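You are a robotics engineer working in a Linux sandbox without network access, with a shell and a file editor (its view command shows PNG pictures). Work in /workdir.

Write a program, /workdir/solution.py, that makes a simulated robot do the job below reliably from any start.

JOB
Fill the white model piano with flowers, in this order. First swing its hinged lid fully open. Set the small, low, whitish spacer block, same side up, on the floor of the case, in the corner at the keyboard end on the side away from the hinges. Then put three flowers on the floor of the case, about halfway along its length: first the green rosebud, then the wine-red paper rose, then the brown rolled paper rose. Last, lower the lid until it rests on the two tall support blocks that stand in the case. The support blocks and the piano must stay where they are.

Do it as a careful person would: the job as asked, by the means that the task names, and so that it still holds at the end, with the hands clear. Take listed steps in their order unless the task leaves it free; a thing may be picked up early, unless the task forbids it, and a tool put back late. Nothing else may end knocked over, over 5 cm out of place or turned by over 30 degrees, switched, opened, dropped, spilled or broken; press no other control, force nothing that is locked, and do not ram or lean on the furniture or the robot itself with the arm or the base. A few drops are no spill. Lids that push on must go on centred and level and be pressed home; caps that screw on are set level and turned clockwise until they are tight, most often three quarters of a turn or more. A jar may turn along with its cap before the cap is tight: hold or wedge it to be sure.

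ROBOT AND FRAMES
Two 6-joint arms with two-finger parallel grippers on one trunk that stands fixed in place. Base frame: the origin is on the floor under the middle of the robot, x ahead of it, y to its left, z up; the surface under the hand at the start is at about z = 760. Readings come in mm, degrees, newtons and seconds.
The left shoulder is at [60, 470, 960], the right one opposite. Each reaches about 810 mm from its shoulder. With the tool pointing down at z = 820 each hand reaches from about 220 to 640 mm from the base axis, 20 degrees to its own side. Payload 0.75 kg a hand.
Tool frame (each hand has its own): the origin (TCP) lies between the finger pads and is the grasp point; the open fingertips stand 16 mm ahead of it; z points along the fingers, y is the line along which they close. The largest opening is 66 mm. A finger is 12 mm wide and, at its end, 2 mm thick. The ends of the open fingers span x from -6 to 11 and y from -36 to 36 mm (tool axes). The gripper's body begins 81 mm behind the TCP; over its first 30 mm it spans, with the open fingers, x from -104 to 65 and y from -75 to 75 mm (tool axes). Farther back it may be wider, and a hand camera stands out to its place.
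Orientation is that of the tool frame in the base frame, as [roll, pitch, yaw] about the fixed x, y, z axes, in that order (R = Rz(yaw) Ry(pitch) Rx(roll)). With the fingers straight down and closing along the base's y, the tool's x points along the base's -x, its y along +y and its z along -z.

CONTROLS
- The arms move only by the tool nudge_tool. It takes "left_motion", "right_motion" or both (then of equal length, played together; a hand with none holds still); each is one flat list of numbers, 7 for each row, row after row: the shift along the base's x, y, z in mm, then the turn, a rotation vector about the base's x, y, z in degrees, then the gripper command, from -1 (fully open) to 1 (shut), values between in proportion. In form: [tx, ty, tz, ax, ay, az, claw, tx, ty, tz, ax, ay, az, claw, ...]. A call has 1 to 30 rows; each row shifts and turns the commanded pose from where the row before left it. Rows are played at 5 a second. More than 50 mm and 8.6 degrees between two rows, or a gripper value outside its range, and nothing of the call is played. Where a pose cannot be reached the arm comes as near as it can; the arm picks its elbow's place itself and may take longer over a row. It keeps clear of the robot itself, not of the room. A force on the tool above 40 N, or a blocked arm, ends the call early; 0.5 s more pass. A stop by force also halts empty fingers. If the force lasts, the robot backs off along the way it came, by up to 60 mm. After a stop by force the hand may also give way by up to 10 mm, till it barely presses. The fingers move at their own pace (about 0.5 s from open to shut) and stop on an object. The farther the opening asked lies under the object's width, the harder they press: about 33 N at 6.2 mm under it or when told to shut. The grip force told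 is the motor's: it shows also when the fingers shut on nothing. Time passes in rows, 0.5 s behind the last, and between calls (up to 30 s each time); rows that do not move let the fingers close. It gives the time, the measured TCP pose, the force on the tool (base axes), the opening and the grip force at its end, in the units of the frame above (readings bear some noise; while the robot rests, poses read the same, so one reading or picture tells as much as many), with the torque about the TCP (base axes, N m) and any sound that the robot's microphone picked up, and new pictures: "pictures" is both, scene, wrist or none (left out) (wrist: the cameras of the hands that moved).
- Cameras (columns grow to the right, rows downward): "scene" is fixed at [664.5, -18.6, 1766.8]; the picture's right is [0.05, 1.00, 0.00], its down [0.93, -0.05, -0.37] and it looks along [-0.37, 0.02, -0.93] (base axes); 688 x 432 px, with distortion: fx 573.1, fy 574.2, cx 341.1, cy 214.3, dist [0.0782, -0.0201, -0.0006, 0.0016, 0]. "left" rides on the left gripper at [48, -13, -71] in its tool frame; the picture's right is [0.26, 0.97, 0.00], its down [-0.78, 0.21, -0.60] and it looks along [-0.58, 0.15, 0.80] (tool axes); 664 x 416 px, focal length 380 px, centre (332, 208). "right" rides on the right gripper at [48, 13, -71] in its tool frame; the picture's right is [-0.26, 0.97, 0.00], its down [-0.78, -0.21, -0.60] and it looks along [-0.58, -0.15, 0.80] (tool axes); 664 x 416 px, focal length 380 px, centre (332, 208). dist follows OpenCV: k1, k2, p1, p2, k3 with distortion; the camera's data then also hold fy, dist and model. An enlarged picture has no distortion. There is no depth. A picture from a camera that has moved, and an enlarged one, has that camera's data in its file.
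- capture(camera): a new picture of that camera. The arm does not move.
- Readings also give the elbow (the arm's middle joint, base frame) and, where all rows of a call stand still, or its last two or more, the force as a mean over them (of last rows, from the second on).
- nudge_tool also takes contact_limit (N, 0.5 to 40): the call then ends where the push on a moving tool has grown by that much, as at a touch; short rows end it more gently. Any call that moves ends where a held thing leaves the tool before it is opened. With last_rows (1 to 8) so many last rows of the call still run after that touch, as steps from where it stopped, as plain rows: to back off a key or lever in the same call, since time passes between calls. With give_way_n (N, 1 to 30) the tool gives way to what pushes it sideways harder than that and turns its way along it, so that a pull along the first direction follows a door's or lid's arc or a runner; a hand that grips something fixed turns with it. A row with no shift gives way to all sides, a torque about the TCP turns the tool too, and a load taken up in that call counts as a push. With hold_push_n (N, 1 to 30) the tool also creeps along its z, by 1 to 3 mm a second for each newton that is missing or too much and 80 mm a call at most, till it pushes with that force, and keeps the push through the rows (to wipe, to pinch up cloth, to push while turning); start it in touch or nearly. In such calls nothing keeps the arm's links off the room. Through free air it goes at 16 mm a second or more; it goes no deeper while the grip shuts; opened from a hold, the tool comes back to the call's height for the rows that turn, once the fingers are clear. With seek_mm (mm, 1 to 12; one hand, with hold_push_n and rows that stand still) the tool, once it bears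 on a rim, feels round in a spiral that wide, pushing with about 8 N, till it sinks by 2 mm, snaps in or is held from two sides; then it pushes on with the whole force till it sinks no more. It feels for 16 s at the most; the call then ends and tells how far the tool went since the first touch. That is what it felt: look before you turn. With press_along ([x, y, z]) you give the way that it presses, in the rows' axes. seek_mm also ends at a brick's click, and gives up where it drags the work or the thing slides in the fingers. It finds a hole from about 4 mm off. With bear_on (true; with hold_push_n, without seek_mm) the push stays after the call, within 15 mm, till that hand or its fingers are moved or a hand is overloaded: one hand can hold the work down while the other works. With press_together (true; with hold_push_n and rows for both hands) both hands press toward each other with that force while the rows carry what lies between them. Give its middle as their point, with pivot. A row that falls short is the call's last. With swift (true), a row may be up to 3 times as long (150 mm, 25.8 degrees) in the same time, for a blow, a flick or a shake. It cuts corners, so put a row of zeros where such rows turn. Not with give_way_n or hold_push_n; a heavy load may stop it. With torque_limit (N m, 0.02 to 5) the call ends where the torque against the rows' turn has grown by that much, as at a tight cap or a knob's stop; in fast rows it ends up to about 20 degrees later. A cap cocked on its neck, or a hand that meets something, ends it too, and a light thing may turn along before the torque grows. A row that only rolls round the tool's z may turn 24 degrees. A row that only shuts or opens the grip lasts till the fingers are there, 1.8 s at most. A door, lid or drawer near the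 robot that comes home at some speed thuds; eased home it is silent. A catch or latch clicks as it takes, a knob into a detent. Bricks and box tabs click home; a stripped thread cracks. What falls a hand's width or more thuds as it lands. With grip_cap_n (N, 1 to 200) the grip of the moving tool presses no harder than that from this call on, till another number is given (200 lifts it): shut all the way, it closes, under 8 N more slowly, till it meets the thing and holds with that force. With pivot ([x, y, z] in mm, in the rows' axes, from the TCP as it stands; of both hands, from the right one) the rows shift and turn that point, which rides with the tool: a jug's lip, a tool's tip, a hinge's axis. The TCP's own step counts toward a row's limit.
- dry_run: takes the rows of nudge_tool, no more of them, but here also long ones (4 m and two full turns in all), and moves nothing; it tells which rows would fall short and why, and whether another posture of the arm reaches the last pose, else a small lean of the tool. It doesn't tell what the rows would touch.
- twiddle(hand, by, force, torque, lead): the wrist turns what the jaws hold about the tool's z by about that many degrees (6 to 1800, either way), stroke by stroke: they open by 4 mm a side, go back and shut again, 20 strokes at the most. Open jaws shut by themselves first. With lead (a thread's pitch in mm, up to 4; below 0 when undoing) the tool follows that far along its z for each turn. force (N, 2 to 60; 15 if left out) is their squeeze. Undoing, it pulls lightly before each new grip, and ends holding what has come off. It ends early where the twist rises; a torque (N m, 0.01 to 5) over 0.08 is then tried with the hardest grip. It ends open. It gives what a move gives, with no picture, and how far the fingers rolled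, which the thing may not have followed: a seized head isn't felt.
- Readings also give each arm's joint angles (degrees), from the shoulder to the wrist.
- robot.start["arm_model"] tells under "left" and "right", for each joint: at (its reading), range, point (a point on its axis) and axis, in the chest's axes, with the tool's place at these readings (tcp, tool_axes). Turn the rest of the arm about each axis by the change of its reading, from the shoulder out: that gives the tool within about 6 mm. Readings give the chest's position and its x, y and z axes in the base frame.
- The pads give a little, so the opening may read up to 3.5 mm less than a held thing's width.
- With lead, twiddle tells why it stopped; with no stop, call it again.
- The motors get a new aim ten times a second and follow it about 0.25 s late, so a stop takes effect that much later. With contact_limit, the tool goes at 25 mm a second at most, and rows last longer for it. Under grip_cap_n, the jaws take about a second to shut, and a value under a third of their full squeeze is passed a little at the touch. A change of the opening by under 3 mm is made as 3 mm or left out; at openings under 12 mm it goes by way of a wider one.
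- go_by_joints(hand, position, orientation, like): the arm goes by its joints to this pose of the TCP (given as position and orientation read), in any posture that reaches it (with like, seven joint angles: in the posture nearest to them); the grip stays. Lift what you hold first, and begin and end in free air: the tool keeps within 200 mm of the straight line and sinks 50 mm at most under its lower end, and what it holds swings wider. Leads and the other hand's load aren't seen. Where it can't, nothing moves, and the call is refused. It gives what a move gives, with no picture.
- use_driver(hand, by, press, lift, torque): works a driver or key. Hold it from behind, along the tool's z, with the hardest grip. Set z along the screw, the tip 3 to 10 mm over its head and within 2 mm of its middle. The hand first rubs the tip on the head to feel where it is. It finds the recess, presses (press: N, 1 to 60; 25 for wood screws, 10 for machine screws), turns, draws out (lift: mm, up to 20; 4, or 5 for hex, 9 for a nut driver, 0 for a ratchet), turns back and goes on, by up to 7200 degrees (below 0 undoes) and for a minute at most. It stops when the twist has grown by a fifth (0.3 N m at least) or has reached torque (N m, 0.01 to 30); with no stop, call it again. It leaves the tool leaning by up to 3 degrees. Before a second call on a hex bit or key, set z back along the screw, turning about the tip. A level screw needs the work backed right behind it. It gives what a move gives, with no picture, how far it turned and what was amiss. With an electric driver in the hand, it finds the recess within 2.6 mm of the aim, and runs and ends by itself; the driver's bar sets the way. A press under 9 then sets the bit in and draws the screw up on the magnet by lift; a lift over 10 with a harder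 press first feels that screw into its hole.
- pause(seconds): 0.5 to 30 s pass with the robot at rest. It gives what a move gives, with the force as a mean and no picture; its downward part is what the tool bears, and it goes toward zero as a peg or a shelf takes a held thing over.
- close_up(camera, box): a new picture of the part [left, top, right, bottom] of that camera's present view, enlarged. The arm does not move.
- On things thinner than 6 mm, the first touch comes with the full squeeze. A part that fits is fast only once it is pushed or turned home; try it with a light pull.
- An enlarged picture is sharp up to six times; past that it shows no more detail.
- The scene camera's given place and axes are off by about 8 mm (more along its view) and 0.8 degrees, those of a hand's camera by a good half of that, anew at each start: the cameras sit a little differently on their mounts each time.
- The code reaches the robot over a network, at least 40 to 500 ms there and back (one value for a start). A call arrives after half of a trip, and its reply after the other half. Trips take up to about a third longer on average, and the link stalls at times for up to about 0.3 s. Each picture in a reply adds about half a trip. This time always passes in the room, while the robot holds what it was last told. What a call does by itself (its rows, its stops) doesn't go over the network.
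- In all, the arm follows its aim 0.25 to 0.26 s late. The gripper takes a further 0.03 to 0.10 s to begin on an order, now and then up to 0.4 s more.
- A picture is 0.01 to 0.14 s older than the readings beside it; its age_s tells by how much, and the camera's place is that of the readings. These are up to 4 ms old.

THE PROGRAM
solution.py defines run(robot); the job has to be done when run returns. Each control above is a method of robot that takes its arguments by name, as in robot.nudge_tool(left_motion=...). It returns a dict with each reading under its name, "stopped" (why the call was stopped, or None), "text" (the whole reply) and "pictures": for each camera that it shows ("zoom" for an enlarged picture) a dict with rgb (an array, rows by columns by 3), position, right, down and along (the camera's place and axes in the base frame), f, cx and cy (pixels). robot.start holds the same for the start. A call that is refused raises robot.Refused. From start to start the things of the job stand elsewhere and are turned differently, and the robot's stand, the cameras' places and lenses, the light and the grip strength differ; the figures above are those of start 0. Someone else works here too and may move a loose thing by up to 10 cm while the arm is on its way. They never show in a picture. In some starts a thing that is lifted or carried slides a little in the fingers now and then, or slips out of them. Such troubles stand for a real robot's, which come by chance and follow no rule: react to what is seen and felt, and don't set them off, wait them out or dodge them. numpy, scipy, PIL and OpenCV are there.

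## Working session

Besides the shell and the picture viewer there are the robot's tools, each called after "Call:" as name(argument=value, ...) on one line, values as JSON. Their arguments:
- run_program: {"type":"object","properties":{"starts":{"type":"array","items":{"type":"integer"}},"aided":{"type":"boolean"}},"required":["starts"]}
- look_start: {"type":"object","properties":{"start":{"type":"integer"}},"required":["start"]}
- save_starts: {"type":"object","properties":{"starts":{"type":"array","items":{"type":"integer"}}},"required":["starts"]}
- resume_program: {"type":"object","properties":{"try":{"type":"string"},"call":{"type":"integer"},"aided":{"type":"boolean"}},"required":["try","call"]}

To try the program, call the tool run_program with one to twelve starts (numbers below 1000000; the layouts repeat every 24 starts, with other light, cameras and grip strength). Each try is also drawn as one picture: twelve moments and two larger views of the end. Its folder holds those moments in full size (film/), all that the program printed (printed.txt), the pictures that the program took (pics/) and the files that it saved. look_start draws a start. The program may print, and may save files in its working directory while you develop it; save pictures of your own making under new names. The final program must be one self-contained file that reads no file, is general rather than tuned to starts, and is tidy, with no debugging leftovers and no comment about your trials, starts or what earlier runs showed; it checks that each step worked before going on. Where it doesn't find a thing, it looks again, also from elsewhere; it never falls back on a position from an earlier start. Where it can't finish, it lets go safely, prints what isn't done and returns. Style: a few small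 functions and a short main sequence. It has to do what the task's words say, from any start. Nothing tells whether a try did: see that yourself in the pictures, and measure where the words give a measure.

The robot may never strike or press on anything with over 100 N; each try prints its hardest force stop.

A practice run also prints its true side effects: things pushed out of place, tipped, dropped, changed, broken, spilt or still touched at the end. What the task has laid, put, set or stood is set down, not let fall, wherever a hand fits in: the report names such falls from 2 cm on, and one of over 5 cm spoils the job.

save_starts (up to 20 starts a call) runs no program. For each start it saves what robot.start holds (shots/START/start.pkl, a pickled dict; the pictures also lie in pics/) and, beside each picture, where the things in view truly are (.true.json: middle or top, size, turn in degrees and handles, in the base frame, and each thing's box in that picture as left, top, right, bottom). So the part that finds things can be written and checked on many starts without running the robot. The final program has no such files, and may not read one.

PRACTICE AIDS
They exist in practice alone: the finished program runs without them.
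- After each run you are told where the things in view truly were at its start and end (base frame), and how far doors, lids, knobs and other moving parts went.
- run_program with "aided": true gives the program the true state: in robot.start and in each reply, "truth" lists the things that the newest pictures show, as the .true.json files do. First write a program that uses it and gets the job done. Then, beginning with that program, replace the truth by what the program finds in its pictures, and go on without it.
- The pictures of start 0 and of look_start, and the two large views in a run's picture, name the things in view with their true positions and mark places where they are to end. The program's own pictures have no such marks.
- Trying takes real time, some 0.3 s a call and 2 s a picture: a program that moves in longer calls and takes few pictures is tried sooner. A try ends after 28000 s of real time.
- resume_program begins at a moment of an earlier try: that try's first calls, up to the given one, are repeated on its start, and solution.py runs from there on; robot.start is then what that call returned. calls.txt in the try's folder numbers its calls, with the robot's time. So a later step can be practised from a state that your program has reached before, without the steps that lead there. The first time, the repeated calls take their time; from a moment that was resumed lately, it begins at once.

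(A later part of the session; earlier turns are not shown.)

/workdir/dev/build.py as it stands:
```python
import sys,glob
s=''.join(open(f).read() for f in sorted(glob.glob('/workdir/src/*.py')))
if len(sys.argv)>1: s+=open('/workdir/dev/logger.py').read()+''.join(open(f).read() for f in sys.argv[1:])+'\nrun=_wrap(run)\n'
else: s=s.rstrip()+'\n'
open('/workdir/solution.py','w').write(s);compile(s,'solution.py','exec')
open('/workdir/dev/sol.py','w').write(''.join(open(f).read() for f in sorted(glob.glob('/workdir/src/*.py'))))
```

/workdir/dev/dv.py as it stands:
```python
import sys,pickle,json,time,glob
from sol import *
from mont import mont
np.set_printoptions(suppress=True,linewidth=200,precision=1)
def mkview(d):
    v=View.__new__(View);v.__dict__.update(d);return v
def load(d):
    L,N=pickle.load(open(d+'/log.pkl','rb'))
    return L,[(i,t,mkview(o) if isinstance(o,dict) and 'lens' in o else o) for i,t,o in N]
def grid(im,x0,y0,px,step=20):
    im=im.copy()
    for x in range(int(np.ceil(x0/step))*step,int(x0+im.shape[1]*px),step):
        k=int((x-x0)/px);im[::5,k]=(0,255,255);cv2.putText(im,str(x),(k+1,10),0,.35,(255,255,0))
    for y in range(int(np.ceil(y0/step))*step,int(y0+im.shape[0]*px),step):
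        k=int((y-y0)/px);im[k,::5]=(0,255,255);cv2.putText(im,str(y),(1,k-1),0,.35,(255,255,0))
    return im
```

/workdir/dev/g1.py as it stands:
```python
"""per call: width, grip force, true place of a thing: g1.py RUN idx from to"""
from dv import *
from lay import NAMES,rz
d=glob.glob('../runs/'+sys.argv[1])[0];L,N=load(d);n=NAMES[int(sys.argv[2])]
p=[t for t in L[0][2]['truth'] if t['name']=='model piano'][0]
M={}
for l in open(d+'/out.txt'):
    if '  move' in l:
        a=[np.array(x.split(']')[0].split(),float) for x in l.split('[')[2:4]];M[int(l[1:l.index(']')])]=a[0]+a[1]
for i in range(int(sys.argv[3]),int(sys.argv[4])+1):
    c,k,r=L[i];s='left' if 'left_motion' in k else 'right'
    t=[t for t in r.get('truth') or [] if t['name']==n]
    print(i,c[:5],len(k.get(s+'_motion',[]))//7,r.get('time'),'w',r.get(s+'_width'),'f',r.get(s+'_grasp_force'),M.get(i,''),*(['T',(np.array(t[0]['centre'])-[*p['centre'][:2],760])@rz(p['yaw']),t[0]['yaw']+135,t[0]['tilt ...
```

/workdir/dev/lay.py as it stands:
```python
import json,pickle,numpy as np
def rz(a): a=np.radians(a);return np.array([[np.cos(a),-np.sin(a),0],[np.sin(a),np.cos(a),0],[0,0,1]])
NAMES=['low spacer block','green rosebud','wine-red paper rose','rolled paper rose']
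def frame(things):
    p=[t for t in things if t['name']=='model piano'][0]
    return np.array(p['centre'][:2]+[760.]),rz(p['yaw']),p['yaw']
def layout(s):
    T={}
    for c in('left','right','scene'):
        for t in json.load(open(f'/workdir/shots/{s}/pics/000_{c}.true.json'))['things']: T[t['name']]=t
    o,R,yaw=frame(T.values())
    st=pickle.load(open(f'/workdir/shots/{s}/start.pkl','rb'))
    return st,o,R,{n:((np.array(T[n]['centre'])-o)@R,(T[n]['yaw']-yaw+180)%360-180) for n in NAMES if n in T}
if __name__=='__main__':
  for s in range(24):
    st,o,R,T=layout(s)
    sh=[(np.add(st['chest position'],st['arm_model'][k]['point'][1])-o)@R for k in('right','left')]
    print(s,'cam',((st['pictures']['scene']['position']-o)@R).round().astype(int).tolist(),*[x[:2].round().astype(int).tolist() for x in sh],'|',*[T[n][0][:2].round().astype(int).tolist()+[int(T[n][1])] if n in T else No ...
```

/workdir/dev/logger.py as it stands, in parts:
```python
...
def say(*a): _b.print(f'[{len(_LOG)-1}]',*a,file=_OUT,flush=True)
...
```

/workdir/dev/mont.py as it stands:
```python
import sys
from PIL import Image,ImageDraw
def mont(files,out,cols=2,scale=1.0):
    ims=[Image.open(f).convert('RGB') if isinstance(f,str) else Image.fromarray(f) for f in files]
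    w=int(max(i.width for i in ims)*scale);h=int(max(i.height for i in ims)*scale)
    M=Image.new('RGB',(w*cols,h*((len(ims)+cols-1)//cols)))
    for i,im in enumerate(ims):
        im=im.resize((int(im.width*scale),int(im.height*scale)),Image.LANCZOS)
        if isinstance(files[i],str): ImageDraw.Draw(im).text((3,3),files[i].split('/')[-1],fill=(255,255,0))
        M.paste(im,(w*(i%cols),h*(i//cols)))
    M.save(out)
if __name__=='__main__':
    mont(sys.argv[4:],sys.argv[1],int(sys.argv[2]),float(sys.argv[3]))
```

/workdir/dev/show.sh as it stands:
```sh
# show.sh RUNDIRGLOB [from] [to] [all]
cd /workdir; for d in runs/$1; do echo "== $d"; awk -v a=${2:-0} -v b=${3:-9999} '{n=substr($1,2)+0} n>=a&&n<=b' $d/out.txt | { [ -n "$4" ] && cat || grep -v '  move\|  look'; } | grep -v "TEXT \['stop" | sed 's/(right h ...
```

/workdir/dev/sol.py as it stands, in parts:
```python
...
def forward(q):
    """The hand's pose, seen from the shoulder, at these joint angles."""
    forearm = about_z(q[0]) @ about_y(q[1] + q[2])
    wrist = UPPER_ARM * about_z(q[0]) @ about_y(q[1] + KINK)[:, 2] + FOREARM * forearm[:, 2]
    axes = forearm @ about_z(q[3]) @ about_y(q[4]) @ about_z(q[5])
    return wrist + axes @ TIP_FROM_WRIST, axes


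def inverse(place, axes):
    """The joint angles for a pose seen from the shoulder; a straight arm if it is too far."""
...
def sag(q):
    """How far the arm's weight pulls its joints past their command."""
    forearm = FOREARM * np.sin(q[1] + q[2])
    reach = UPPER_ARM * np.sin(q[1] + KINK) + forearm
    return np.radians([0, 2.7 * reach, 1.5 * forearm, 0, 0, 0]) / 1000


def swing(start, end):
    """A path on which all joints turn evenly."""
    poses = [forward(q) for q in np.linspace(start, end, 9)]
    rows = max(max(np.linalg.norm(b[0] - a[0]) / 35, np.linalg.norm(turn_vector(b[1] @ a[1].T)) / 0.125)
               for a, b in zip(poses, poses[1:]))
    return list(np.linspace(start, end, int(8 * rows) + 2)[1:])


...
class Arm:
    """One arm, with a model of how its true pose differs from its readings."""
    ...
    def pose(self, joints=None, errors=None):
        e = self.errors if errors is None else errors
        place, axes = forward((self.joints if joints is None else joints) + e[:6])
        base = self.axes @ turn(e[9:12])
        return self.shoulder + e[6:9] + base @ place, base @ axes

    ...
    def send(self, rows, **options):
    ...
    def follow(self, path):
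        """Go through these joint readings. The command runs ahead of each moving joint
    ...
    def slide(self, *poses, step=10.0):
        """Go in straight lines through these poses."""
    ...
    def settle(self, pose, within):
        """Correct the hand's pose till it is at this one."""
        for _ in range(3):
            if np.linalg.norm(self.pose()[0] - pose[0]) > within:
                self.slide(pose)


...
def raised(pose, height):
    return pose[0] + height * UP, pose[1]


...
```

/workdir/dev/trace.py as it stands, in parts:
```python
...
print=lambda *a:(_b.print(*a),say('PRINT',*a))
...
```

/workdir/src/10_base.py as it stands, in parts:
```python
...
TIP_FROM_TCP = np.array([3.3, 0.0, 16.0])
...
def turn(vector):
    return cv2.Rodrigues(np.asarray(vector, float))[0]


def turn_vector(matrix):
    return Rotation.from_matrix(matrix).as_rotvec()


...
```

View /workdir/view/a.png

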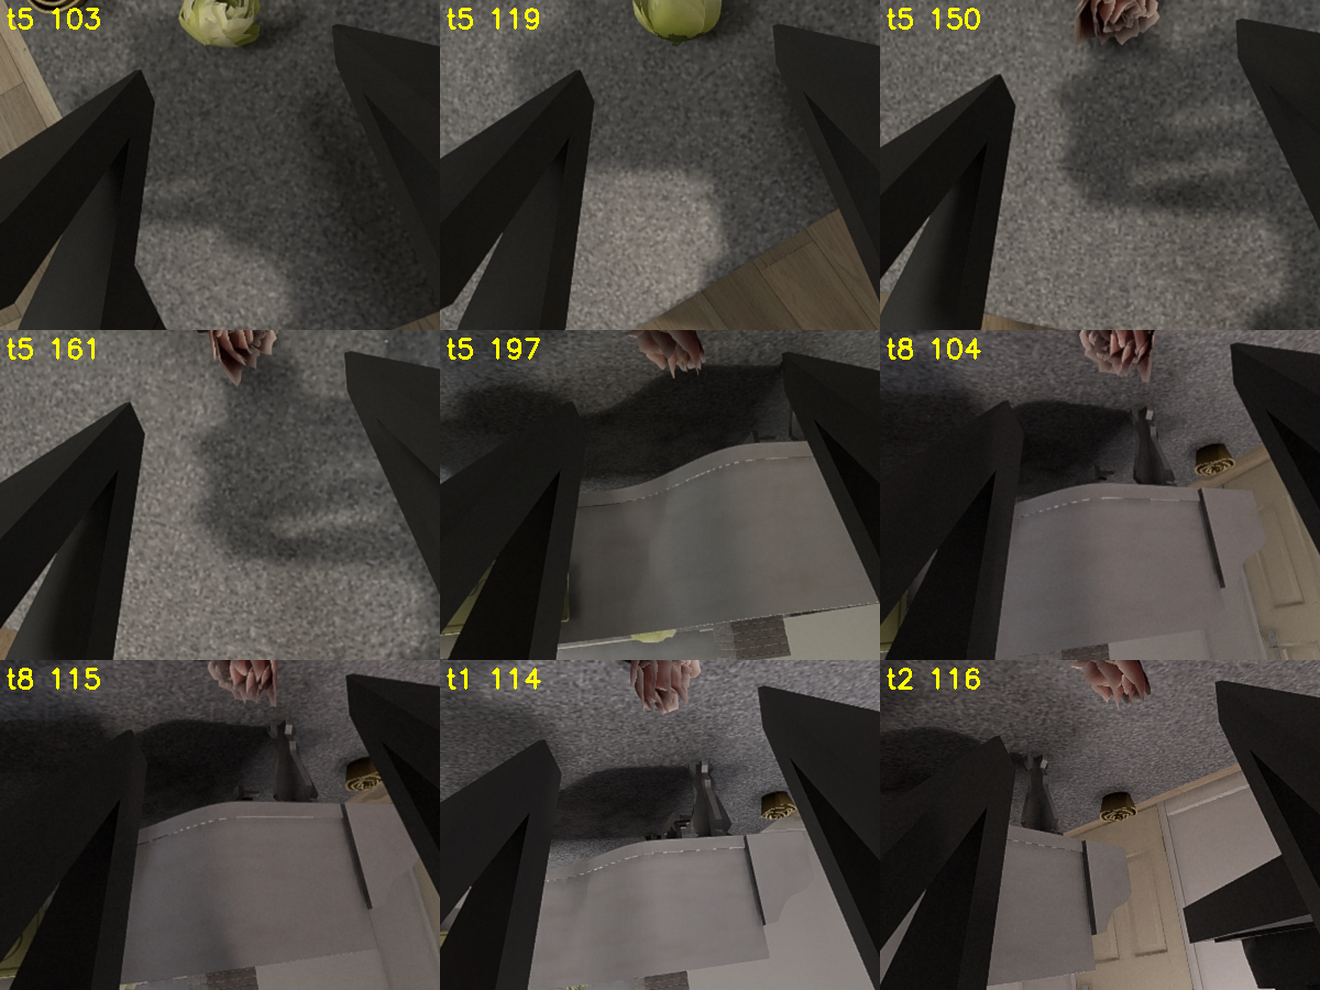

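```bash
cd /workdir/dev
cat > c3.py <<'E'
"""reconstruct commanded joints from the rows; lag at the end of each move"""
from dv import *
def moves(d):
    L,N=load(d);st=L[0][2];out=[]
    for side in('right','left'):
        sh=np.add(st['chest position'],st['arm_model'][side]['point'][1])
        def tcp(r): return np.array(r[side+'_position'],float),Rotation.from_euler('xyz',r[side+'_orientation'],degrees=True).as_matrix()
        def Q(p,a): return np.degrees(inverse(p+a@TIP_FROM_TCP-sh,a))
        q0=Q(*tcp(st));tp,a=forward(np.radians(q0)-sag(np.radians(q0)));p=tp-a@TIP_FROM_TCP+sh;q=q0;t=0
        for i,(n,k,r) in enumerate(L):
            if side+'_motion' not in k: continue
            C=[Q(p,a)]
            for row in np.reshape(k[side+'_motion'],(-1,7)):
                p=p+row[:3];a=turn(np.radians(row[3:6]))@a;C.append(Q(p,a))
            q1=Q(*tcp(r));out.append(dict(side=side,i=i,C=np.array(C),q0=q,q1=q1,t=r['time'],F=r[side+'_ft_force'],T=r[side+'_torque'],stop=r['stopped']));q=q1
            if r['stopped']: break
    return out
if __name__=='__main__':
    A={d[8:]:moves(d) for d in sorted(glob.glob('../runs/'+sys.argv[1]))};pickle.dump(A,open('/tmp/moves.pkl','wb'))
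    for d,M in A.items():
        row=[]
        for side in('right','left'):
          for j in range(3):
            X=[];y=[]
            for m in M:
                if m['side']!=side or len(m['C'])<6 or np.abs(m['C'][-2]-m['C'][-4]).max()>1e-6 or np.abs(m['C'][-1]-m['C'][-2]).max()<1e-6 or m['stop']: continue
                dq=m['q1'][j]-m['q0'][j]
                if abs(dq)<.1: continue
                w=np.sign(m['C'][-2,j]-m['C'][-1,j]);s=np.degrees(sag(np.radians(m['q1'])))[j]
                X.append([w,1,s]);y.append(m['C'][-2,j]+s-m['q1'][j])
            if len(y)>8:
                c=np.linalg.lstsq(np.array(X),np.array(y),rcond=None)[0];row.append('%.2f±%.2f'%(c[0],np.std(np.array(X)@c-y)))
          row.append('|')
        print(d,*row)
E
python3 c3.py '01[45]_*'; python3 - <<'E'
from dv import *
np.set_printoptions(precision=2)
A=pickle.load(open('/tmp/moves.pkl','rb'))
for m in A['015_start5']:
    if m['side']=='left' and 22<m['i']<45:
        s=np.degrees(sag(np.radians(m['q1'])))
        print(m['i'],len(m['C'])-1,'dcmd',(m['C'][-2]-m['C'][0])[:3],'dq',(m['q1']-m['q0'])[:3],'lag at peak',(m['C'][-2]+s-m['q1'])[:3],'end',(m['C'][-1]+s-m['q1'])[:3],m['F'])
E
```

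```text
014_start1 0.18±0.19 1.04±0.39 0.32±0.48 | 0.16±0.17 1.28±0.20 0.11±0.34 |
014_start2 0.20±0.25 1.29±0.26 0.33±0.56 | 0.11±0.17 1.28±0.24 0.40±0.39 |
015_start10 0.13±0.20 1.03±0.31 0.45±0.32 | 0.21±0.21 1.21±0.20 0.27±0.20 |
015_start12 0.12±0.17 0.92±0.34 0.32±0.50 | 0.08±0.07 1.15±0.32 0.35±0.42 |
015_start15 0.17±0.21 0.93±0.36 0.29±0.53 | 0.24±0.13 1.14±0.41 0.39±0.65 |
015_start16 0.15±0.22 1.00±0.46 0.37±0.60 | 0.19±0.20 1.12±0.18 0.51±0.41 |
015_start22 0.18±0.21 1.06±0.33 0.32±0.43 | 1.10±0.46 0.06±0.53 |
015_start4 | |
015_start5 | 1.17±0.24 0.32±0.43 |
015_start7 0.17±0.23 0.89±0.43 0.34±0.59 | 0.14±0.20 1.16±0.24 0.05±0.56 |
015_start8 0.09±0.19 1.14±0.28 0.38±0.50 | 0.15±0.09 1.24±0.33 0.44±0.76 |
015_start9 0.16±0.24 1.01±0.46 0.42±0.70 | 0.26±0.10 1.21±0.27 0.18±0.28 |
23 15 dcmd [-24.61  37.72 -24.49] dq [-24.53  38.22 -25.37] lag at peak [0.15 0.25 0.55] end [ 0.27 -0.79  1.  ] [12.2, -6.8, 4.8]
24 1 dcmd [0. 0. 0.] dq [ 0.01 -0.04  0.09] lag at peak [ 0.26 -0.75  0.91] end [ 0.26 -0.75  0.91] [9.9, -6.6, 2.7]
25 11 dcmd [ 8.87 11.67 -9.81] dq [ 8.68  9.79 -7.68] lag at peak [ 0.45  1.24 -1.22] end [ 0.33  0.2  -0.8 ] [-9.4, 3.0, -2.8]
26 1 dcmd [0. 0. 0.] dq [ 0.    0.02 -0.07] lag at peak [ 0.32  0.19 -0.72] end [ 0.32  0.19 -0.72] [-8.3, 3.2, -3.8]
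27 25 dcmd [-2.79 16.82 -9.14] dq [-2.41 16.06 -9.46] lag at peak [-0.06  1.05 -0.42] end [0.06 0.02 0.  ] [-19.4, 8.2, -1.8]
28 1 dcmd [0. 0. 0.] dq [-0.01  0.03 -0.09] lag at peak [ 0.06 -0.01  0.1 ] end [ 0.06 -0.01  0.1 ] [-18.3, 7.6, -1.3]
29 7 dcmd [-0.26  3.79 -1.87] dq [-0.18  3.17 -2.  ] lag at peak [-0.01  0.62  0.23] end [ 0.03 -0.42  0.68] [-10.3, 5.4, -2.0]
30 5 dcmd [ 0.08 -1.48  1.1 ] dq [ 0.04 -0.11  1.26] lag at peak [ 0.06 -1.8   0.51] end [-0.01 -0.76  0.07] [-10.4, 5.0, -3.7]
31 5 dcmd [ 0.04 -1.3  -1.19] dq [-0.02 -0.2  -1.51] lag at peak [ 0.04 -1.86  0.4 ] end [ 0.01 -0.87  0.95] [13.8, -6.1, -1.1]
32 9 dcmd [-0.8   3.09  2.12] dq [-0.67  1.67  1.98] lag at peak [-0.12  0.55  1.09] end [-0.   -0.49  0.59] [-1.2, 0.0, -1.0]
33 5 dcmd [-0.    1.62 -0.82] dq [-0.01  0.6  -0.32] lag at peak [0.   0.54 0.09] end [ 0.   -0.5   0.51] [15.3, -7.3, -0.7]
34 5 dcmd [0. 0. 0.] dq [ 0.06 -0.11  0.42] lag at peak [-0.05 -0.38  0.09] end [-0.05 -0.38  0.09] [-1.3, -0.6, 0.5]
35 8 dcmd [-0.02 -2.69 -1.31] dq [-0.03 -1.16 -1.18] lag at peak [-0.04 -1.9  -0.04] end [-0.02 -0.87  0.43] [6.1, -1.6, -3.4]
36 30 dcmd [-18.25 -28.02  33.78] dq [-19.09 -27.74  34.36] lag at peak [ 0.82 -1.4  -0.16] end [-0.03 -1.47  0.42] [16.1, -13.7, -2.6]
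37 24 dcmd [-15.11   8.41   3.64] dq [-15.02   6.2    4.75] lag at peak [-0.11  0.74 -0.73] end [-0.09 -0.29 -0.31] [-3.0, 3.8, -2.8]
38 6 dcmd [0.04 2.07 0.84] dq [-0.01  0.94  0.45] lag at peak [-0.05  0.84  0.08] end [-0.09 -0.17 -0.43] [-4.3, 9.2, -2.2]
39 5 dcmd [0.1  1.39 0.38] dq [-0.01  0.5  -0.19] lag at peak [0.02 0.72 0.14] end [-0.08 -0.32 -0.17] [1.2, -1.5, -0.6]
40 6 dcmd [0.05 1.88 0.72] dq [-0.03  0.93  0.17] lag at peak [0.   0.63 0.38] end [-0.05 -0.39 -0.11] [3.3, -5.1, -2.2]
41 5 dcmd [0.12 0.5  0.78] dq [ 0.02 -0.04  0.42] lag at peak [0.05 0.14 0.25] end [-0.07 -0.31 -0.21] [-2.3, 2.7, 0.1]
42 6 dcmd [ 0.06  1.6  -0.03] dq [-0.01  0.48 -0.02] lag at peak [-0.    0.81 -0.23] end [-0.06 -0.23 -0.2 ] [-2.0, 2.1, -0.8]
43 2 dcmd [0. 0. 0.] dq [-0.01  0.   -0.02] lag at peak [-0.05 -0.23 -0.18] end [-0.05 -0.23 -0.18] [0.2, -1.5, -1.0]
44 11 dcmd [ 0.03 -5.63 -1.93] dq [ 0.03 -4.34 -1.59] lag at peak [-0.05 -1.51 -0.49] end [-0.07 -0.47 -0.02] [5.1, -9.7, -1.1]
```

```bash
cd /workdir/dev; cat > c4.py <<'E'
from dv import *
np.set_printoptions(precision=2)
A=pickle.load(open('/tmp/moves.pkl','rb'))
im=np.full((900,1400,3),255,np.uint8)
for k,d in enumerate(['014_start1','015_start9','015_start15']):
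  M=[m for m in A[d] if m['side']=='right']
  for j in(1,2):
    x0=(j-1)*700;y0=150+300*k
    for v in(-2,-1,0,1,2): cv2.line(im,(x0,y0-60*v),(x0+690,y0-60*v),(200,200,200) if v else (0,0,0))
    for n,m in enumerate(M):
        C=m['C']
        if len(C)<6 or np.abs(C[-2]-C[-4]).max()>1e-6 or np.abs(C[-1]-C[-2]).max()<1e-6: continue
        w=np.sign(C[-2,j]-C[-1,j]);y=C[-2,j]+np.degrees(sag(np.radians(m['q1'])))[j]-m['q1'][j];dq=abs(m['q1'][j]-m['q0'][j])
        cv2.circle(im,(x0+5+n*7,int(y0-60*y)),2 if dq<.1 else 4 if dq<3 else 7,(255,0,0) if w>0 else (0,0,255),-1 if dq<3 else 1)
cv2.imwrite('../view/a.png',im[...,::-1])
E
python3 c4.py
```

```text
(no output)
```

View /workdir/view/a.png

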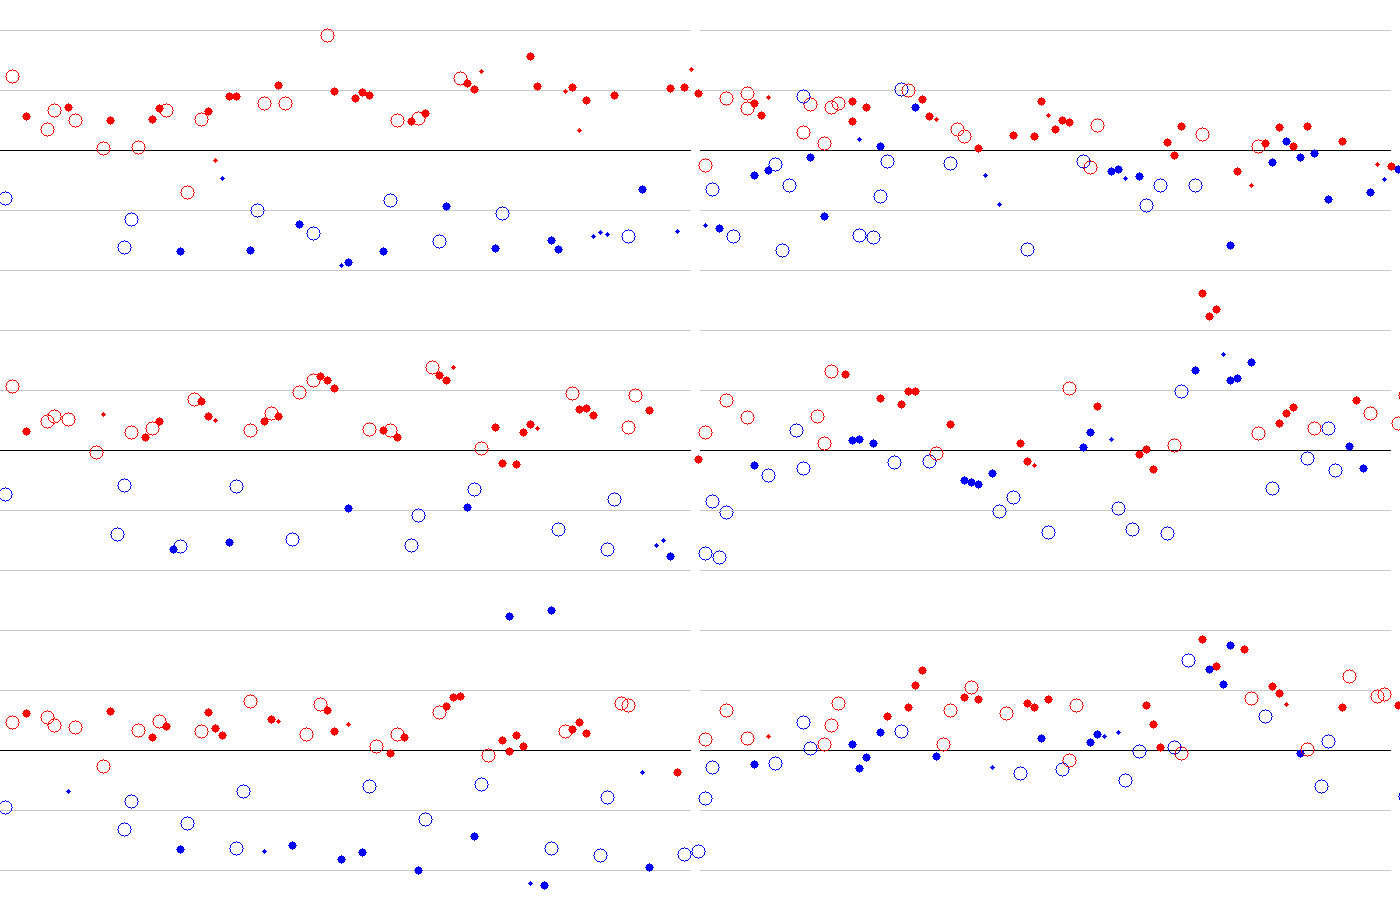

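```bash
cd /workdir/dev; cat > c5.py <<'E'
from dv import *
np.set_printoptions(precision=2)
A=pickle.load(open('/tmp/moves.pkl','rb'))
def ok(m): C=m['C'];return len(C)>=6 and np.abs(C[-2]-C[-4]).max()<1e-6 and np.abs(C[-1]-C[-2]).max()>1e-6
lag=lambda m:m['C'][-2]+np.degrees(sag(np.radians(m['q1'])))-m['q1']
for j in range(6):
    R=[]
    for d,M in A.items():
        for a,b in zip(M,M[1:]):
            if a['side']==b['side'] and ok(a) and ok(b) and np.abs(b['q1']-b['q0']).max()<5 and min(abs(m['q1'][j]-m['q0'][j]) for m in(a,b))>.12 and np.abs(a['q1']-a['q0']).max()<9:
                wa,wb=(np.sign(m['C'][-2,j]-m['C'][-1,j]) for m in(a,b))
                if wa*(a['q1']-a['q0'])[j]>0 and wb*(b['q1']-b['q0'])[j]>0:
                    q=np.radians(b['q1']);R.append((wa,wb,wb*(lag(b)-lag(a))[j],abs(b['q1']-b['q0'])[j],np.degrees(sag(q))[min(max(j,1),2)],len(b['C'])-5,len(a['C'])-5))
    R=np.array(R)
    for wa in(1,-1):
        for wb in(1,-1):
            r=R[(R[:,0]==wa)&(R[:,1]==wb)]
            if len(r)>4:
                X=np.c_[np.ones(len(r)),np.minimum(r[:,3],1),r[:,4],r[:,5]>1];c=np.linalg.lstsq(X,r[:,2],rcond=None)[0]
                print('joint',j,wa,wb,'n',len(r),'extra %.2f±%.2f'%(r[:,2].mean(),r[:,2].std()),'fit[1,size,sag,multi]',c,'res %.2f'%np.std(X@c-r[:,2]))
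E
python3 c5.py; cd ..; python3 - <<'E'
import glob,re,numpy as np
np.set_printoptions(precision=1,suppress=True)
# error left before each grip/release
for d in sorted(glob.glob('runs/01[45]_*')):
    E={}
    for l in open(d+'/out.txt'):
        if '  move' in l:
            a=[np.array(x.split(']')[0].split(),float) for x in l.split('[')[2:4]];E[int(l[1:l.index(']')])]=(a,int(l.split()[3]))
    print(d[5:],[round(float(np.linalg.norm(a[1])),1) for i,(a,n) in E.items() if i+1 not in E and i+2 in E and n<6 and (a[0][2]<12 or 75<a[0][2]<90)],'1-row:',np.percentile([np.linalg.norm(a[1]) for a,n in E.values() if n==1] or [0],(50,90)))
E
```

```text
joint 0 1 1 n 19 extra -0.09±0.12 fit[1,size,sag,multi] [-0.11  0.16  0.02 -0.14] res 0.12
joint 0 1 -1 n 7 extra 0.23±0.06 fit[1,size,sag,multi] [ 0.03  0.09  0.15 -0.02] res 0.05
joint 0 -1 1 n 9 extra 0.19±0.14 fit[1,size,sag,multi] [ 0.33 -0.05 -0.1   0.02] res 0.14
joint 0 -1 -1 n 33 extra -0.05±0.11 fit[1,size,sag,multi] [-0.24  0.12  0.08  0.02] res 0.09
joint 1 1 1 n 151 extra -0.04±0.21 fit[1,size,sag,multi] [ 0.42 -0.32 -0.23  0.14] res 0.19
joint 1 1 -1 n 8 extra 2.14±0.44 fit[1,size,sag,multi] [1.88 0.69 0.03 0.  ] res 0.43
joint 1 -1 1 n 8 extra 2.32±0.46 fit[1,size,sag,multi] [ 18.65   1.69 -14.3    4.37] res 0.28
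joint 1 -1 -1 n 5 extra -0.23±0.46 fit[1,size,sag,multi] [ 1.08  0.96 -1.16  0.  ] res 0.35
joint 2 1 1 n 85 extra -0.07±0.35 fit[1,size,sag,multi] [-0.11 -0.26  0.21  0.18] res 0.34
joint 2 1 -1 n 50 extra 0.53±0.35 fit[1,size,sag,multi] [ 1.   -0.57 -0.23  0.02] res 0.30
joint 2 -1 1 n 46 extra 0.57±0.45 fit[1,size,sag,multi] [ 0.69 -0.56  0.41  0.32] res 0.40
joint 2 -1 -1 n 29 extra -0.19±0.31 fit[1,size,sag,multi] [ 0.87 -0.43 -2.38  0.07] res 0.25
joint 3 1 1 n 52 extra -0.06±0.28 fit[1,size,sag,multi] [ 0.98 -0.19 -3.03  0.34] res 0.23
joint 3 1 -1 n 33 extra 0.03±0.22 fit[1,size,sag,multi] [ 0.21 -0.17 -0.21 -0.04] res 0.22
joint 3 -1 1 n 23 extra 0.13±0.25 fit[1,size,sag,multi] [ 0.49 -0.38 -0.62  0.12] res 0.22
joint 3 -1 -1 n 28 extra -0.06±0.21 fit[1,size,sag,multi] [-0.19 -0.11  0.42  0.05] res 0.21
joint 4 1 -1 n 33 extra 0.32±0.35 fit[1,size,sag,multi] [-0.39 -0.45  1.93  0.51] res 0.26
joint 4 -1 1 n 35 extra 0.21±0.20 fit[1,size,sag,multi] [-0.04 -0.54  1.31 -0.02] res 0.12
joint 4 -1 -1 n 152 extra -0.05±0.30 fit[1,size,sag,multi] [ 0.22 -0.48 -0.46  0.42] res 0.26
joint 5 1 1 n 38 extra -0.15±0.32 fit[1,size,sag,multi] [-0.12 -0.34  0.11  0.2 ] res 0.29
joint 5 1 -1 n 37 extra 0.18±0.27 fit[1,size,sag,multi] [-0.17 -0.31  1.    0.3 ] res 0.22
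joint 5 -1 1 n 44 extra 0.10±0.23 fit[1,size,sag,multi] [ 0.33 -0.34 -0.1  -0.02] res 0.21
joint 5 -1 -1 n 55 extra -0.09±0.37 fit[1,size,sag,multi] [ 0.83 -0.2  -2.54  0.31] res 0.33
014_start1 [2.1, 3.7, 1.4, 1.3, 2.0, 1.7, 1.0, 6.7, 3.9, 3.6, 1.5, 1.3] 1-row: [3.2 4.6]
014_start2 [1.9, 0.5, 2.1, 0.9, 1.6, 2.6, 0.9, 2.1, 1.8, 2.3] 1-row: [2.3 4.5]
015_start10 [1.8, 1.9, 1.7, 1.0, 1.3, 1.4, 0.7, 1.5, 1.1, 1.1] 1-row: [2.4 4.9]
015_start12 [1.8, 3.0, 1.7, 2.3, 1.3, 3.7, 1.0, 3.1, 2.8, 1.3] 1-row: [2.6 4.8]
015_start15 [1.3, 3.2, 0.4, 2.1, 1.9, 3.3, 1.6, 1.1, 2.1, 1.9] 1-row: [1.6 2.2]
015_start16 [1.9, 2.0, 1.8, 1.5, 0.8, 2.2, 1.0, 5.0, 1.8, 1.6] 1-row: [1.8 5. ]
015_start22 [1.3, 2.1, 1.8, 3.4, 1.8, 1.7, 0.9, 0.5, 0.5, 1.6] 1-row: [2.3 5.3]
015_start4 [] 1-row: [0.9 1.7]
015_start5 [1.0, 2.0, 1.3, 2.2, 1.2, 5.0, 1.3, 1.4, 0.5, 0.7, 0.7, 3.5, 3.5, 3.9] 1-row: [2.3 5. ]
015_start7 [7.7, 0.8, 1.6, 2.5, 1.6, 4.5, 0.9, 0.9, 2.1, 1.3] 1-row: [2.9 7.1]
015_start8 [1.3, 2.0, 0.3, 1.4, 1.7, 1.6, 1.4, 0.5, 0.7, 1.5, 0.8] 1-row: [1.7 6.9]
015_start9 [2.0, 1.6, 1.5, 1.1, 1.5, 1.2, 1.5, 1.6, 1.8, 0.9] 1-row: [2.9 4.3]
```

```bash
cd /workdir; cat > dev/x4.py <<'E'

def run(robot):
    np.set_printoptions(precision=2)
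    a=Arm(robot,'right');a.follow(swing(a.joints,a.rest));q=np.radians([8,28,80,5,45,20]);a.follow(swing(a.joints,q))
    cur=[a.aim-sag(a.aim)]
    def step(dq,hold=2,parts=1):
        (p0,a0),(p1,a1)=forward(cur[0]),forward(cur[0]+np.radians(dq));cur[0]=cur[0]+np.radians(dq)
        row=np.r_[p1-p0-(a1-a0)@TIP_FROM_TCP,np.degrees(turn_vector(a1@a0.T))];q0=a.joints
        a.send([row/parts]*parts+[0*row]*hold);return np.degrees(a.joints-q0)
    e=np.eye(6)
    for j in(2,4,1):
        for s,n,parts in((.1,14,1),(-.1,14,1),(.3,8,1),(-.3,8,1),(.8,4,1),(-.8,4,1),(.8,4,5),(-.8,4,5)):
            if j==1 and abs(s)<.2: continue
            R=np.array([step(e[j]*s,2,parts) for _ in range(n+4*(j==1))]+[step(e[j]*0) for _ in range(2)])
            say(j,s,parts,R[:,j],'others',np.abs(np.delete(R,j,1)).max(0))
E
python3 dev/build.py dev/x4.py
```

```text
(no output)
```

Call:
run_program(starts=[7], aided=true)

```text
start 7: the program ran to its end; ended at 335 s after 222 calls; force stops 0; side effects: none; picture: runs/016_start7/film.png
truly, at the start (base frame, mm): piano lid middle [499.0, -68.0, 873.0], turned to 11.9 degrees (shut 12.0, open 96.0); low spacer block middle [412.0, -200.0, 768.0], turned 109.0 degrees; piano case front corner top [415.0, -68.0, 835.0], turned -135.0 degrees; green rosebud middle [288.0, -69.0, 773.0], turned -156.0 degrees; piano case top [513.0, -57.0, 835.0], turned -135.0 degrees; wine-red paper rose middle [368.0, -162.0, 774.0], turned 10.0 degrees; rolled paper rose middle [524.0, 97.0, 768.0], turned 65.0 degrees; tall support block middle [445.0, -38.0, 853.0], turned -135.0 degrees; tall support block middle [530.0, -124.0, 853.0], turned -135.0 degrees; model piano middle [488.0, -78.0, 808.0], turned -135.0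 degrees; sanding block middle [530.0, -361.0, 775.0], turned -45.0 degrees
truly, at the end (base frame, mm): piano lid middle [499.0, -68.0, 873.0], turned to 11.9 degrees (shut 12.0, open 96.0); low spacer block middle [412.0, -200.0, 768.0], turned 109.0 degrees; green rosebud middle [288.0, -69.0, 773.0], turned -156.0 degrees; piano case top [513.0, -57.0, 835.0], turned -135.0 degrees; wine-red paper rose middle [368.0, -162.0, 774.0], turned 10.0 degrees; rolled paper rose middle [524.0, 97.0, 768.0], turned 65.0 degrees; sanding block middle [530.0, -361.0, 775.0], turned -45.0 degrees; art brush middle [682.0, -407.0, 765.0], turned -45.0 degrees; art brush middle [701.0, -387.0, 765.0], turned -45.0 degrees; sponge middle [647.0, -484.0, 776.0]; art brush middle [721.0, -368.0, 765.0], turned -45.0 degrees; large wooden heart middle [741.0, -261.0, 761.0], turned -130.0 degrees; brush water glass middle [764.0, -580.0, 808.0], turned -135.0 degrees; tin of gilding wax middle [863.0, -297.0, 768.0], turned -135.0 degrees; china paint dish middle [898.0, -403.0, 772.0], turned -135.0 degrees; tall support block middle [445.0, -38.0, 853.0], turned -135.0 degrees
truly, parts that move: piano lid turns from 12 (shut) to 96 (open) degrees: 11.9 at the start, 11.9 to 11.9 on the way, 11.9 at the end
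```

```bash
cd /workdir; bash dev/show.sh '016*'
```

```text
== runs/016_start7
[18] 2 0.1 1 [ 0.01 0.18 0.08 0.09 -0.07 0.16 0.09 0.25 0.09 0.05 0.32 0.04 0.08 0. 0. 0.02] others [0.06 0.05 0.33 0.38 0.17]
[34] 2 -0.1 1 [-0.13 0.05 0.01 -0.05 -0.12 -0.21 -0.16 -0.19 -0.02 -0.05 -0.26 -0.05 -0.13 -0.02 -0.14 0.13] others [0.06 0.12 0.29 0.18 0.13]
[44] 2 0.3 1 [-0.09 0.45 0.08 0.25 0.17 0.27 0.16 0.54 -0. 0.03] others [0.04 0.07 0.38 0.22 0.39]
[54] 2 -0.3 1 [-0.01 -0.07 -0.31 -0.51 -0.22 -0.45 0.01 -0.48 0.03 -0.18] others [0.04 0.07 0.5 0.13 0.61]
[60] 2 0.8 1 [0.34 0.74 0.83 1.17 0.08 0.15] others [0.02 0.03 0.18 0.15 0.14]
[66] 2 -0.8 1 [-0.47 -0.72 -0.85 -0.95 -0.12 0.09] others [0.02 0.06 0.1 0.2 0.16]
[72] 2 0.8 5 [-0.01 0.89 0.96 1. 0.08 -0.02] others [0.04 0.02 0.41 0.15 0.25]
[78] 2 -0.8 5 [-0.62 -0.88 -0.69 -0.85 -0.15 0.02] others [0.09 0.03 0.51 0.44 0.75]
[94] 4 0.1 1 [ 0.07 -0.1 0.06 0. -0.26 0.51 0.05 0. -0.03 0.16 0. 0.08 -0.06 0.47 -0.01 0.03] others [0.05 0.06 0.12 0.19 0.14]
[110] 4 -0.1 1 [ 0.01 -0.46 -0.02 0. -0.02 0. 0.01 -0.37 0.06 -0.03 -0.08 -0.29 -0.02 0. 0. 0. ] others [0.07 0.03 0.1 0.23 0.31]
[120] 4 0.3 1 [-0.03 0.44 -0. 0.64 -0.04 0.19 0.46 -0. 0.14 -0.03] others [0.03 0.03 0.09 0.21 0.42]
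[130] 4 -0.3 1 [ 0.07 -0.08 -0.23 -0.03 -0.9 0.03 -0.14 0.09 0.04 -0.35] others [0.03 0.07 0.18 0.29 0.12]
[136] 4 0.8 1 [0.14 0.74 0.95 0.91 0. 0.04] others [0.08 0.04 0.09 0.32 0.42]
[142] 4 -0.8 1 [-0.03 -1.56 -0.35 -0.77 -0.15 0.02] others [0.04 0.04 0.08 0.21 0.23]
[148] 4 0.8 5 [-0.15 0.6 1.02 1.26 -0.08 0.04] others [0.11 0.08 0.4 0.28 0.39]
[154] 4 -0.8 5 [-0.07 -0.83 -1.09 -0.72 0.04 0.01] others [0.03 0.06 0.17 0.32 0.47]
[168] 1 0.3 1 [-0.05 0.07 0.03 0.07 0.75 0.12 0.52 0.23 0.19 0.03 0.16 0.58 0.01 0.05] others [0.05 0.15 0.26 0.38 0.2 ]
[182] 1 -0.3 1 [-0.04 0.07 0.03 -0.01 -0.03 -0.03 -0.07 -0.03 -0.18 -0.37 -0.41 -0.15 -0.03 -0.05] others [0.05 0.14 0.25 0.31 0.27]
[192] 1 0.8 1 [-0.01 -0.03 0.04 0.61 1.05 0.71 0.94 1.04 0.04 0.03] others [0.06 0.3 0.12 0.35 0.16]
[202] 1 -0.8 1 [ 0. -0.02 -0.57 -0.95 -0.36 -0.87 -1.15 -0.57 -0.07 -0. ] others [0.05 0.12 0.43 0.23 0.25]
[212] 1 0.8 5 [-0.06 -0.01 0.46 0.76 0.71 0.94 0.53 0.87 0.03 0.02] others [0.05 0.21 0.4 0.33 0.29]
[222] 1 -0.8 5 [ 0.06 -0.02 -0.09 -0.95 -0.83 -0.59 -1.19 -0.59 -0.03 0.01] others [0.05 0.16 0.27 0.24 0.13]
[222] real 242 cpu 1
```

```bash
cd /workdir/dev; python3 - <<'E'
from dv import *
np.set_printoptions(precision=2)
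L,N=load(glob.glob('../runs/016*')[0])
for i in list(range(78,100))+list(range(18,34)):
    n,k,r=L[i];print(i,np.array(k['right_motion'][:6]),r['right_position'],r['right_orientation'],r['right_joint angles'])
print(L[80][2]['text'])
E
```

```text
78 [0. 0. 0. 0. 0. 0.] [621.1, -381.9, 925.4] [165.8, 22.6, 162.4] [7.7, 28.2, 0.0, 79.7, 5.0, 46.0, 19.8]
79 [-0.31 -0.02 -0.16 -0.01  0.1   0.01] [621.3, -381.9, 925.7] [165.8, 22.6, 162.4] [7.7, 28.2, 0.0, 79.6, 5.0, 46.0, 19.8]
80 [-0.31 -0.02 -0.16 -0.01  0.1   0.01] [621.3, -381.6, 926.0] [165.8, 22.7, 162.4] [7.7, 28.2, 0.0, 79.6, 5.0, 46.0, 19.8]
81 [-0.31 -0.02 -0.16 -0.01  0.1   0.01] [621.5, -381.6, 926.2] [165.8, 22.7, 162.4] [7.7, 28.2, 0.0, 79.6, 5.0, 46.0, 19.8]
82 [-0.31 -0.02 -0.16 -0.01  0.1   0.01] [621.5, -381.5, 926.2] [165.8, 22.7, 162.4] [7.7, 28.2, 0.0, 79.6, 5.0, 46.0, 19.8]
83 [-0.31 -0.02 -0.16 -0.01  0.1   0.01] [622.2, -381.6, 926.3] [165.7, 22.9, 162.3] [7.7, 28.2, 0.0, 79.6, 5.0, 45.8, 19.8]
84 [-0.31 -0.02 -0.16 -0.01  0.1   0.01] [621.0, -382.3, 925.6] [166.0, 22.5, 162.4] [7.7, 28.2, 0.0, 79.6, 4.7, 46.2, 19.9]
85 [-0.31 -0.02 -0.16 -0.01  0.1   0.01] [621.1, -382.2, 925.8] [166.0, 22.5, 162.4] [7.7, 28.2, 0.0, 79.6, 4.7, 46.3, 19.9]
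86 [-0.31 -0.02 -0.16 -0.01  0.1   0.01] [621.1, -382.0, 925.8] [166.0, 22.5, 162.4] [7.7, 28.2, 0.0, 79.6, 4.7, 46.3, 20.0]
87 [-0.31 -0.02 -0.16 -0.01  0.1   0.01] [621.0, -381.9, 925.7] [166.0, 22.5, 162.4] [7.7, 28.2, 0.0, 79.6, 4.7, 46.3, 20.0]
88 [-0.31 -0.02 -0.16 -0.01  0.1   0.01] [619.9, -381.2, 925.2] [165.9, 22.2, 162.3] [7.7, 28.2, 0.0, 79.6, 5.0, 46.5, 20.0]
89 [-0.31 -0.02 -0.16 -0.01  0.1   0.01] [619.9, -381.2, 925.2] [165.9, 22.2, 162.3] [7.7, 28.2, 0.0, 79.6, 5.0, 46.5, 20.0]
90 [-0.31 -0.02 -0.16 -0.01  0.1   0.01] [619.7, -381.2, 924.9] [165.9, 22.1, 162.3] [7.7, 28.2, 0.0, 79.6, 5.0, 46.5, 20.0]
91 [-0.31 -0.02 -0.16 -0.01  0.1   0.01] [619.4, -381.5, 924.8] [165.9, 22.1, 162.3] [7.7, 28.2, 0.0, 79.7, 5.0, 46.5, 20.0]
92 [-0.31 -0.02 -0.15 -0.01  0.1   0.01] [617.7, -381.5, 923.6] [166.3, 21.7, 162.7] [7.7, 28.2, 0.0, 79.7, 5.0, 47.0, 19.8]
93 [0. 0. 0. 0. 0. 0.] [617.8, -381.4, 923.8] [166.2, 21.7, 162.7] [7.7, 28.2, 0.0, 79.7, 5.0, 47.0, 19.7]
94 [0. 0. 0. 0. 0. 0.] [617.9, -381.4, 923.9] [166.2, 21.7, 162.7] [7.7, 28.2, 0.0, 79.7, 5.0, 47.0, 19.7]
95 [ 0.31  0.02  0.15  0.01 -0.1  -0.01] [618.0, -381.4, 923.9] [166.2, 21.7, 162.7] [7.7, 28.2, 0.0, 79.6, 5.0, 47.0, 19.7]
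96 [ 0.31  0.02  0.16  0.01 -0.1  -0.01] [619.5, -380.9, 924.8] [165.9, 22.1, 162.5] [7.7, 28.2, 0.0, 79.6, 5.1, 46.5, 19.7]
97 [ 0.31  0.02  0.16  0.01 -0.1  -0.01] [619.5, -380.8, 924.7] [165.9, 22.1, 162.5] [7.7, 28.2, 0.0, 79.7, 5.1, 46.5, 19.7]
98 [ 0.31  0.02  0.16  0.01 -0.1  -0.01] [619.5, -380.8, 924.7] [165.9, 22.1, 162.5] [7.7, 28.2, 0.0, 79.7, 5.2, 46.5, 19.7]
99 [ 0.31  0.02  0.16  0.01 -0.1  -0.01] [619.5, -380.9, 924.6] [165.9, 22.1, 162.5] [7.7, 28.2, 0.0, 79.7, 5.2, 46.5, 19.7]
18 [0. 0. 0. 0. 0. 0.] [615.3, -382.4, 916.2] [166.3, 21.8, 162.5] [7.7, 28.2, 0.0, 81.3, 5.0, 45.3, 19.8]
19 [ 0.47  0.06  0.65  0.01 -0.1   0.  ] [615.4, -382.4, 916.2] [166.3, 21.7, 162.5] [7.7, 28.2, 0.0, 81.3, 5.0, 45.4, 19.8]
20 [ 0.47  0.06  0.65  0.01 -0.1  -0.  ] [615.2, -382.4, 916.3] [166.3, 21.7, 162.5] [7.7, 28.2, 0.0, 81.3, 5.0, 45.5, 19.8]
21 [ 0.47  0.06  0.66  0.01 -0.1  -0.  ] [615.7, -382.2, 916.5] [166.1, 21.8, 162.4] [7.7, 28.2, 0.0, 81.2, 5.1, 45.3, 19.8]
22 [ 0.46  0.06  0.66  0.01 -0.1   0.  ] [615.8, -382.2, 916.7] [166.1, 21.8, 162.4] [7.7, 28.2, 0.0, 81.2, 5.1, 45.3, 19.8]
23 [ 0.46  0.06  0.66  0.01 -0.1  -0.  ] [616.1, -382.2, 917.0] [166.1, 21.8, 162.4] [7.7, 28.2, 0.0, 81.2, 5.1, 45.3, 19.8]
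24 [ 0.46  0.06  0.66  0.01 -0.1  -0.  ] [616.5, -382.0, 917.8] [166.1, 21.8, 162.4] [7.7, 28.2, 0.0, 81.0, 5.1, 45.6, 19.8]
25 [ 0.46  0.06  0.66  0.01 -0.1  -0.  ] [616.9, -382.0, 919.3] [166.1, 21.9, 162.4] [7.7, 28.2, 0.0, 80.7, 5.1, 45.8, 19.8]
26 [ 0.46  0.06  0.66  0.01 -0.1   0.  ] [617.5, -381.9, 920.3] [165.9, 21.9, 162.3] [7.7, 28.2, 0.0, 80.5, 5.2, 45.8, 19.8]
27 [ 0.46  0.06  0.66  0.01 -0.1  -0.  ] [617.8, -381.8, 920.6] [165.9, 22.0, 162.3] [7.7, 28.2, 0.0, 80.5, 5.3, 45.8, 19.7]
28 [ 0.46  0.06  0.66  0.01 -0.1  -0.  ] [618.3, -382.6, 921.0] [166.1, 22.2, 162.4] [7.7, 28.2, 0.0, 80.4, 4.8, 45.8, 19.9]
29 [ 0.46  0.06  0.66  0.01 -0.1  -0.  ] [619.2, -382.2, 922.2] [166.0, 22.3, 162.3] [7.7, 28.2, 0.0, 80.3, 4.9, 45.8, 19.9]
30 [ 0.46  0.06  0.66  0.01 -0.1   0.  ] [619.5, -382.2, 922.8] [166.0, 22.4, 162.3] [7.7, 28.2, 0.0, 80.1, 4.9, 45.8, 19.9]
31 [ 0.45  0.06  0.66  0.01 -0.1   0.  ] [619.9, -382.1, 923.3] [165.9, 22.4, 162.3] [7.7, 28.2, 0.0, 80.1, 4.9, 45.8, 19.9]
32 [ 0.45  0.06  0.66  0.01 -0.1  -0.  ] [620.3, -381.6, 923.6] [165.8, 22.5, 162.2] [7.7, 28.2, 0.0, 80.0, 5.0, 45.8, 19.9]
33 [0. 0. 0. 0. 0. 0.] [620.6, -381.6, 924.1] [165.8, 22.5, 162.2] [7.7, 28.2, 0.0, 79.9, 5.0, 45.8, 19.9]
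time: 120.4
left_position: [285.8, 52.0, 1111.7]
left_orientation: [179.1, -0.5, 179.9]
left_ft_force: [0.0, -0.5, 0.4]
left_mean force: [0.19, 0.14, -0.33]
left_torque: [-0.01, 0.0, 0.03]
left_width: 65.9
left_grasp_force: 0.0
left_joint angles: [61.6, 31.1, 0.0, 34.2, 0.1, 115.7, 61.5]
left_elbow: [157.9, 289.1, 1185.9]
right_position: [621.3, -381.6, 926.0]
right_orientation: [165.8, 22.7, 162.4]
right_ft_force: [-4.9, -0.7, -1.9]
right_mean force: [-5.99, -1.19, -1.37]
right_torque: [-0.01, 0.05, 0.02]
right_width: 65.9
right_grasp_force: 0.0
right_joint angles: [7.7, 28.2, 0.0, 79.6, 5.0, 46.0, 19.8]
right_elbow: [251.9, -444.0, 1196.1]
right joints allow a turn about the tool's z of: [150.0, -190.0]
chest position: [0.0, 0.1, 960.1]
chest axes: [[1.0, 0.0, 0.0], [0.0, 1.0, 0.0], [0.0, 0.0, 1.0]]
```

```bash
cd /workdir; cat > dev/x5.py <<'E'

def run(robot):
    global JOINT_SLACK
    a=Arm(robot,'right');a.follow(swing(a.joints,a.rest));R=[];rng=np.random.default_rng(int(abs(robot.start['right_position'][0]*10)))
    P=[([.12,1.05,.45,.14,.22,.18],1),([.1,1.05,.27,.04,.12,.06],1),([.1,1.05,.27,.04,.12,.06],.7),([.08,1.0,.18,.0,.08,.0],1)]
    for q,lean in(([8,22,95,5,35,20],0),([5,30,70,-15,70,-90],0),([3,45,50,-10,60,40],0)):
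      a.follow(swing(a.joints,np.radians(q)));p0=a.pose()
      for rep in range(3):
        for n,(sl,g) in enumerate(P):
            JOINT_SLACK=np.radians(sl);p=(p0[0]+rng.uniform(-5,5,3),p0[1]);a.slide(raised(p,30));a.slide(p,step=6);E=[a.pose()[0]-p[0]]
            for _ in range(4):
                a.slide((p[0]+(1-g)*E[-1],p[1]));E.append(a.pose()[0]-p[0])
            R.append((n,q[1],np.array(E)))
    _pickle.dump(R,open('R.pkl','wb'))
E
python3 dev/build.py dev/x5.py
```

```text
(no output)
```

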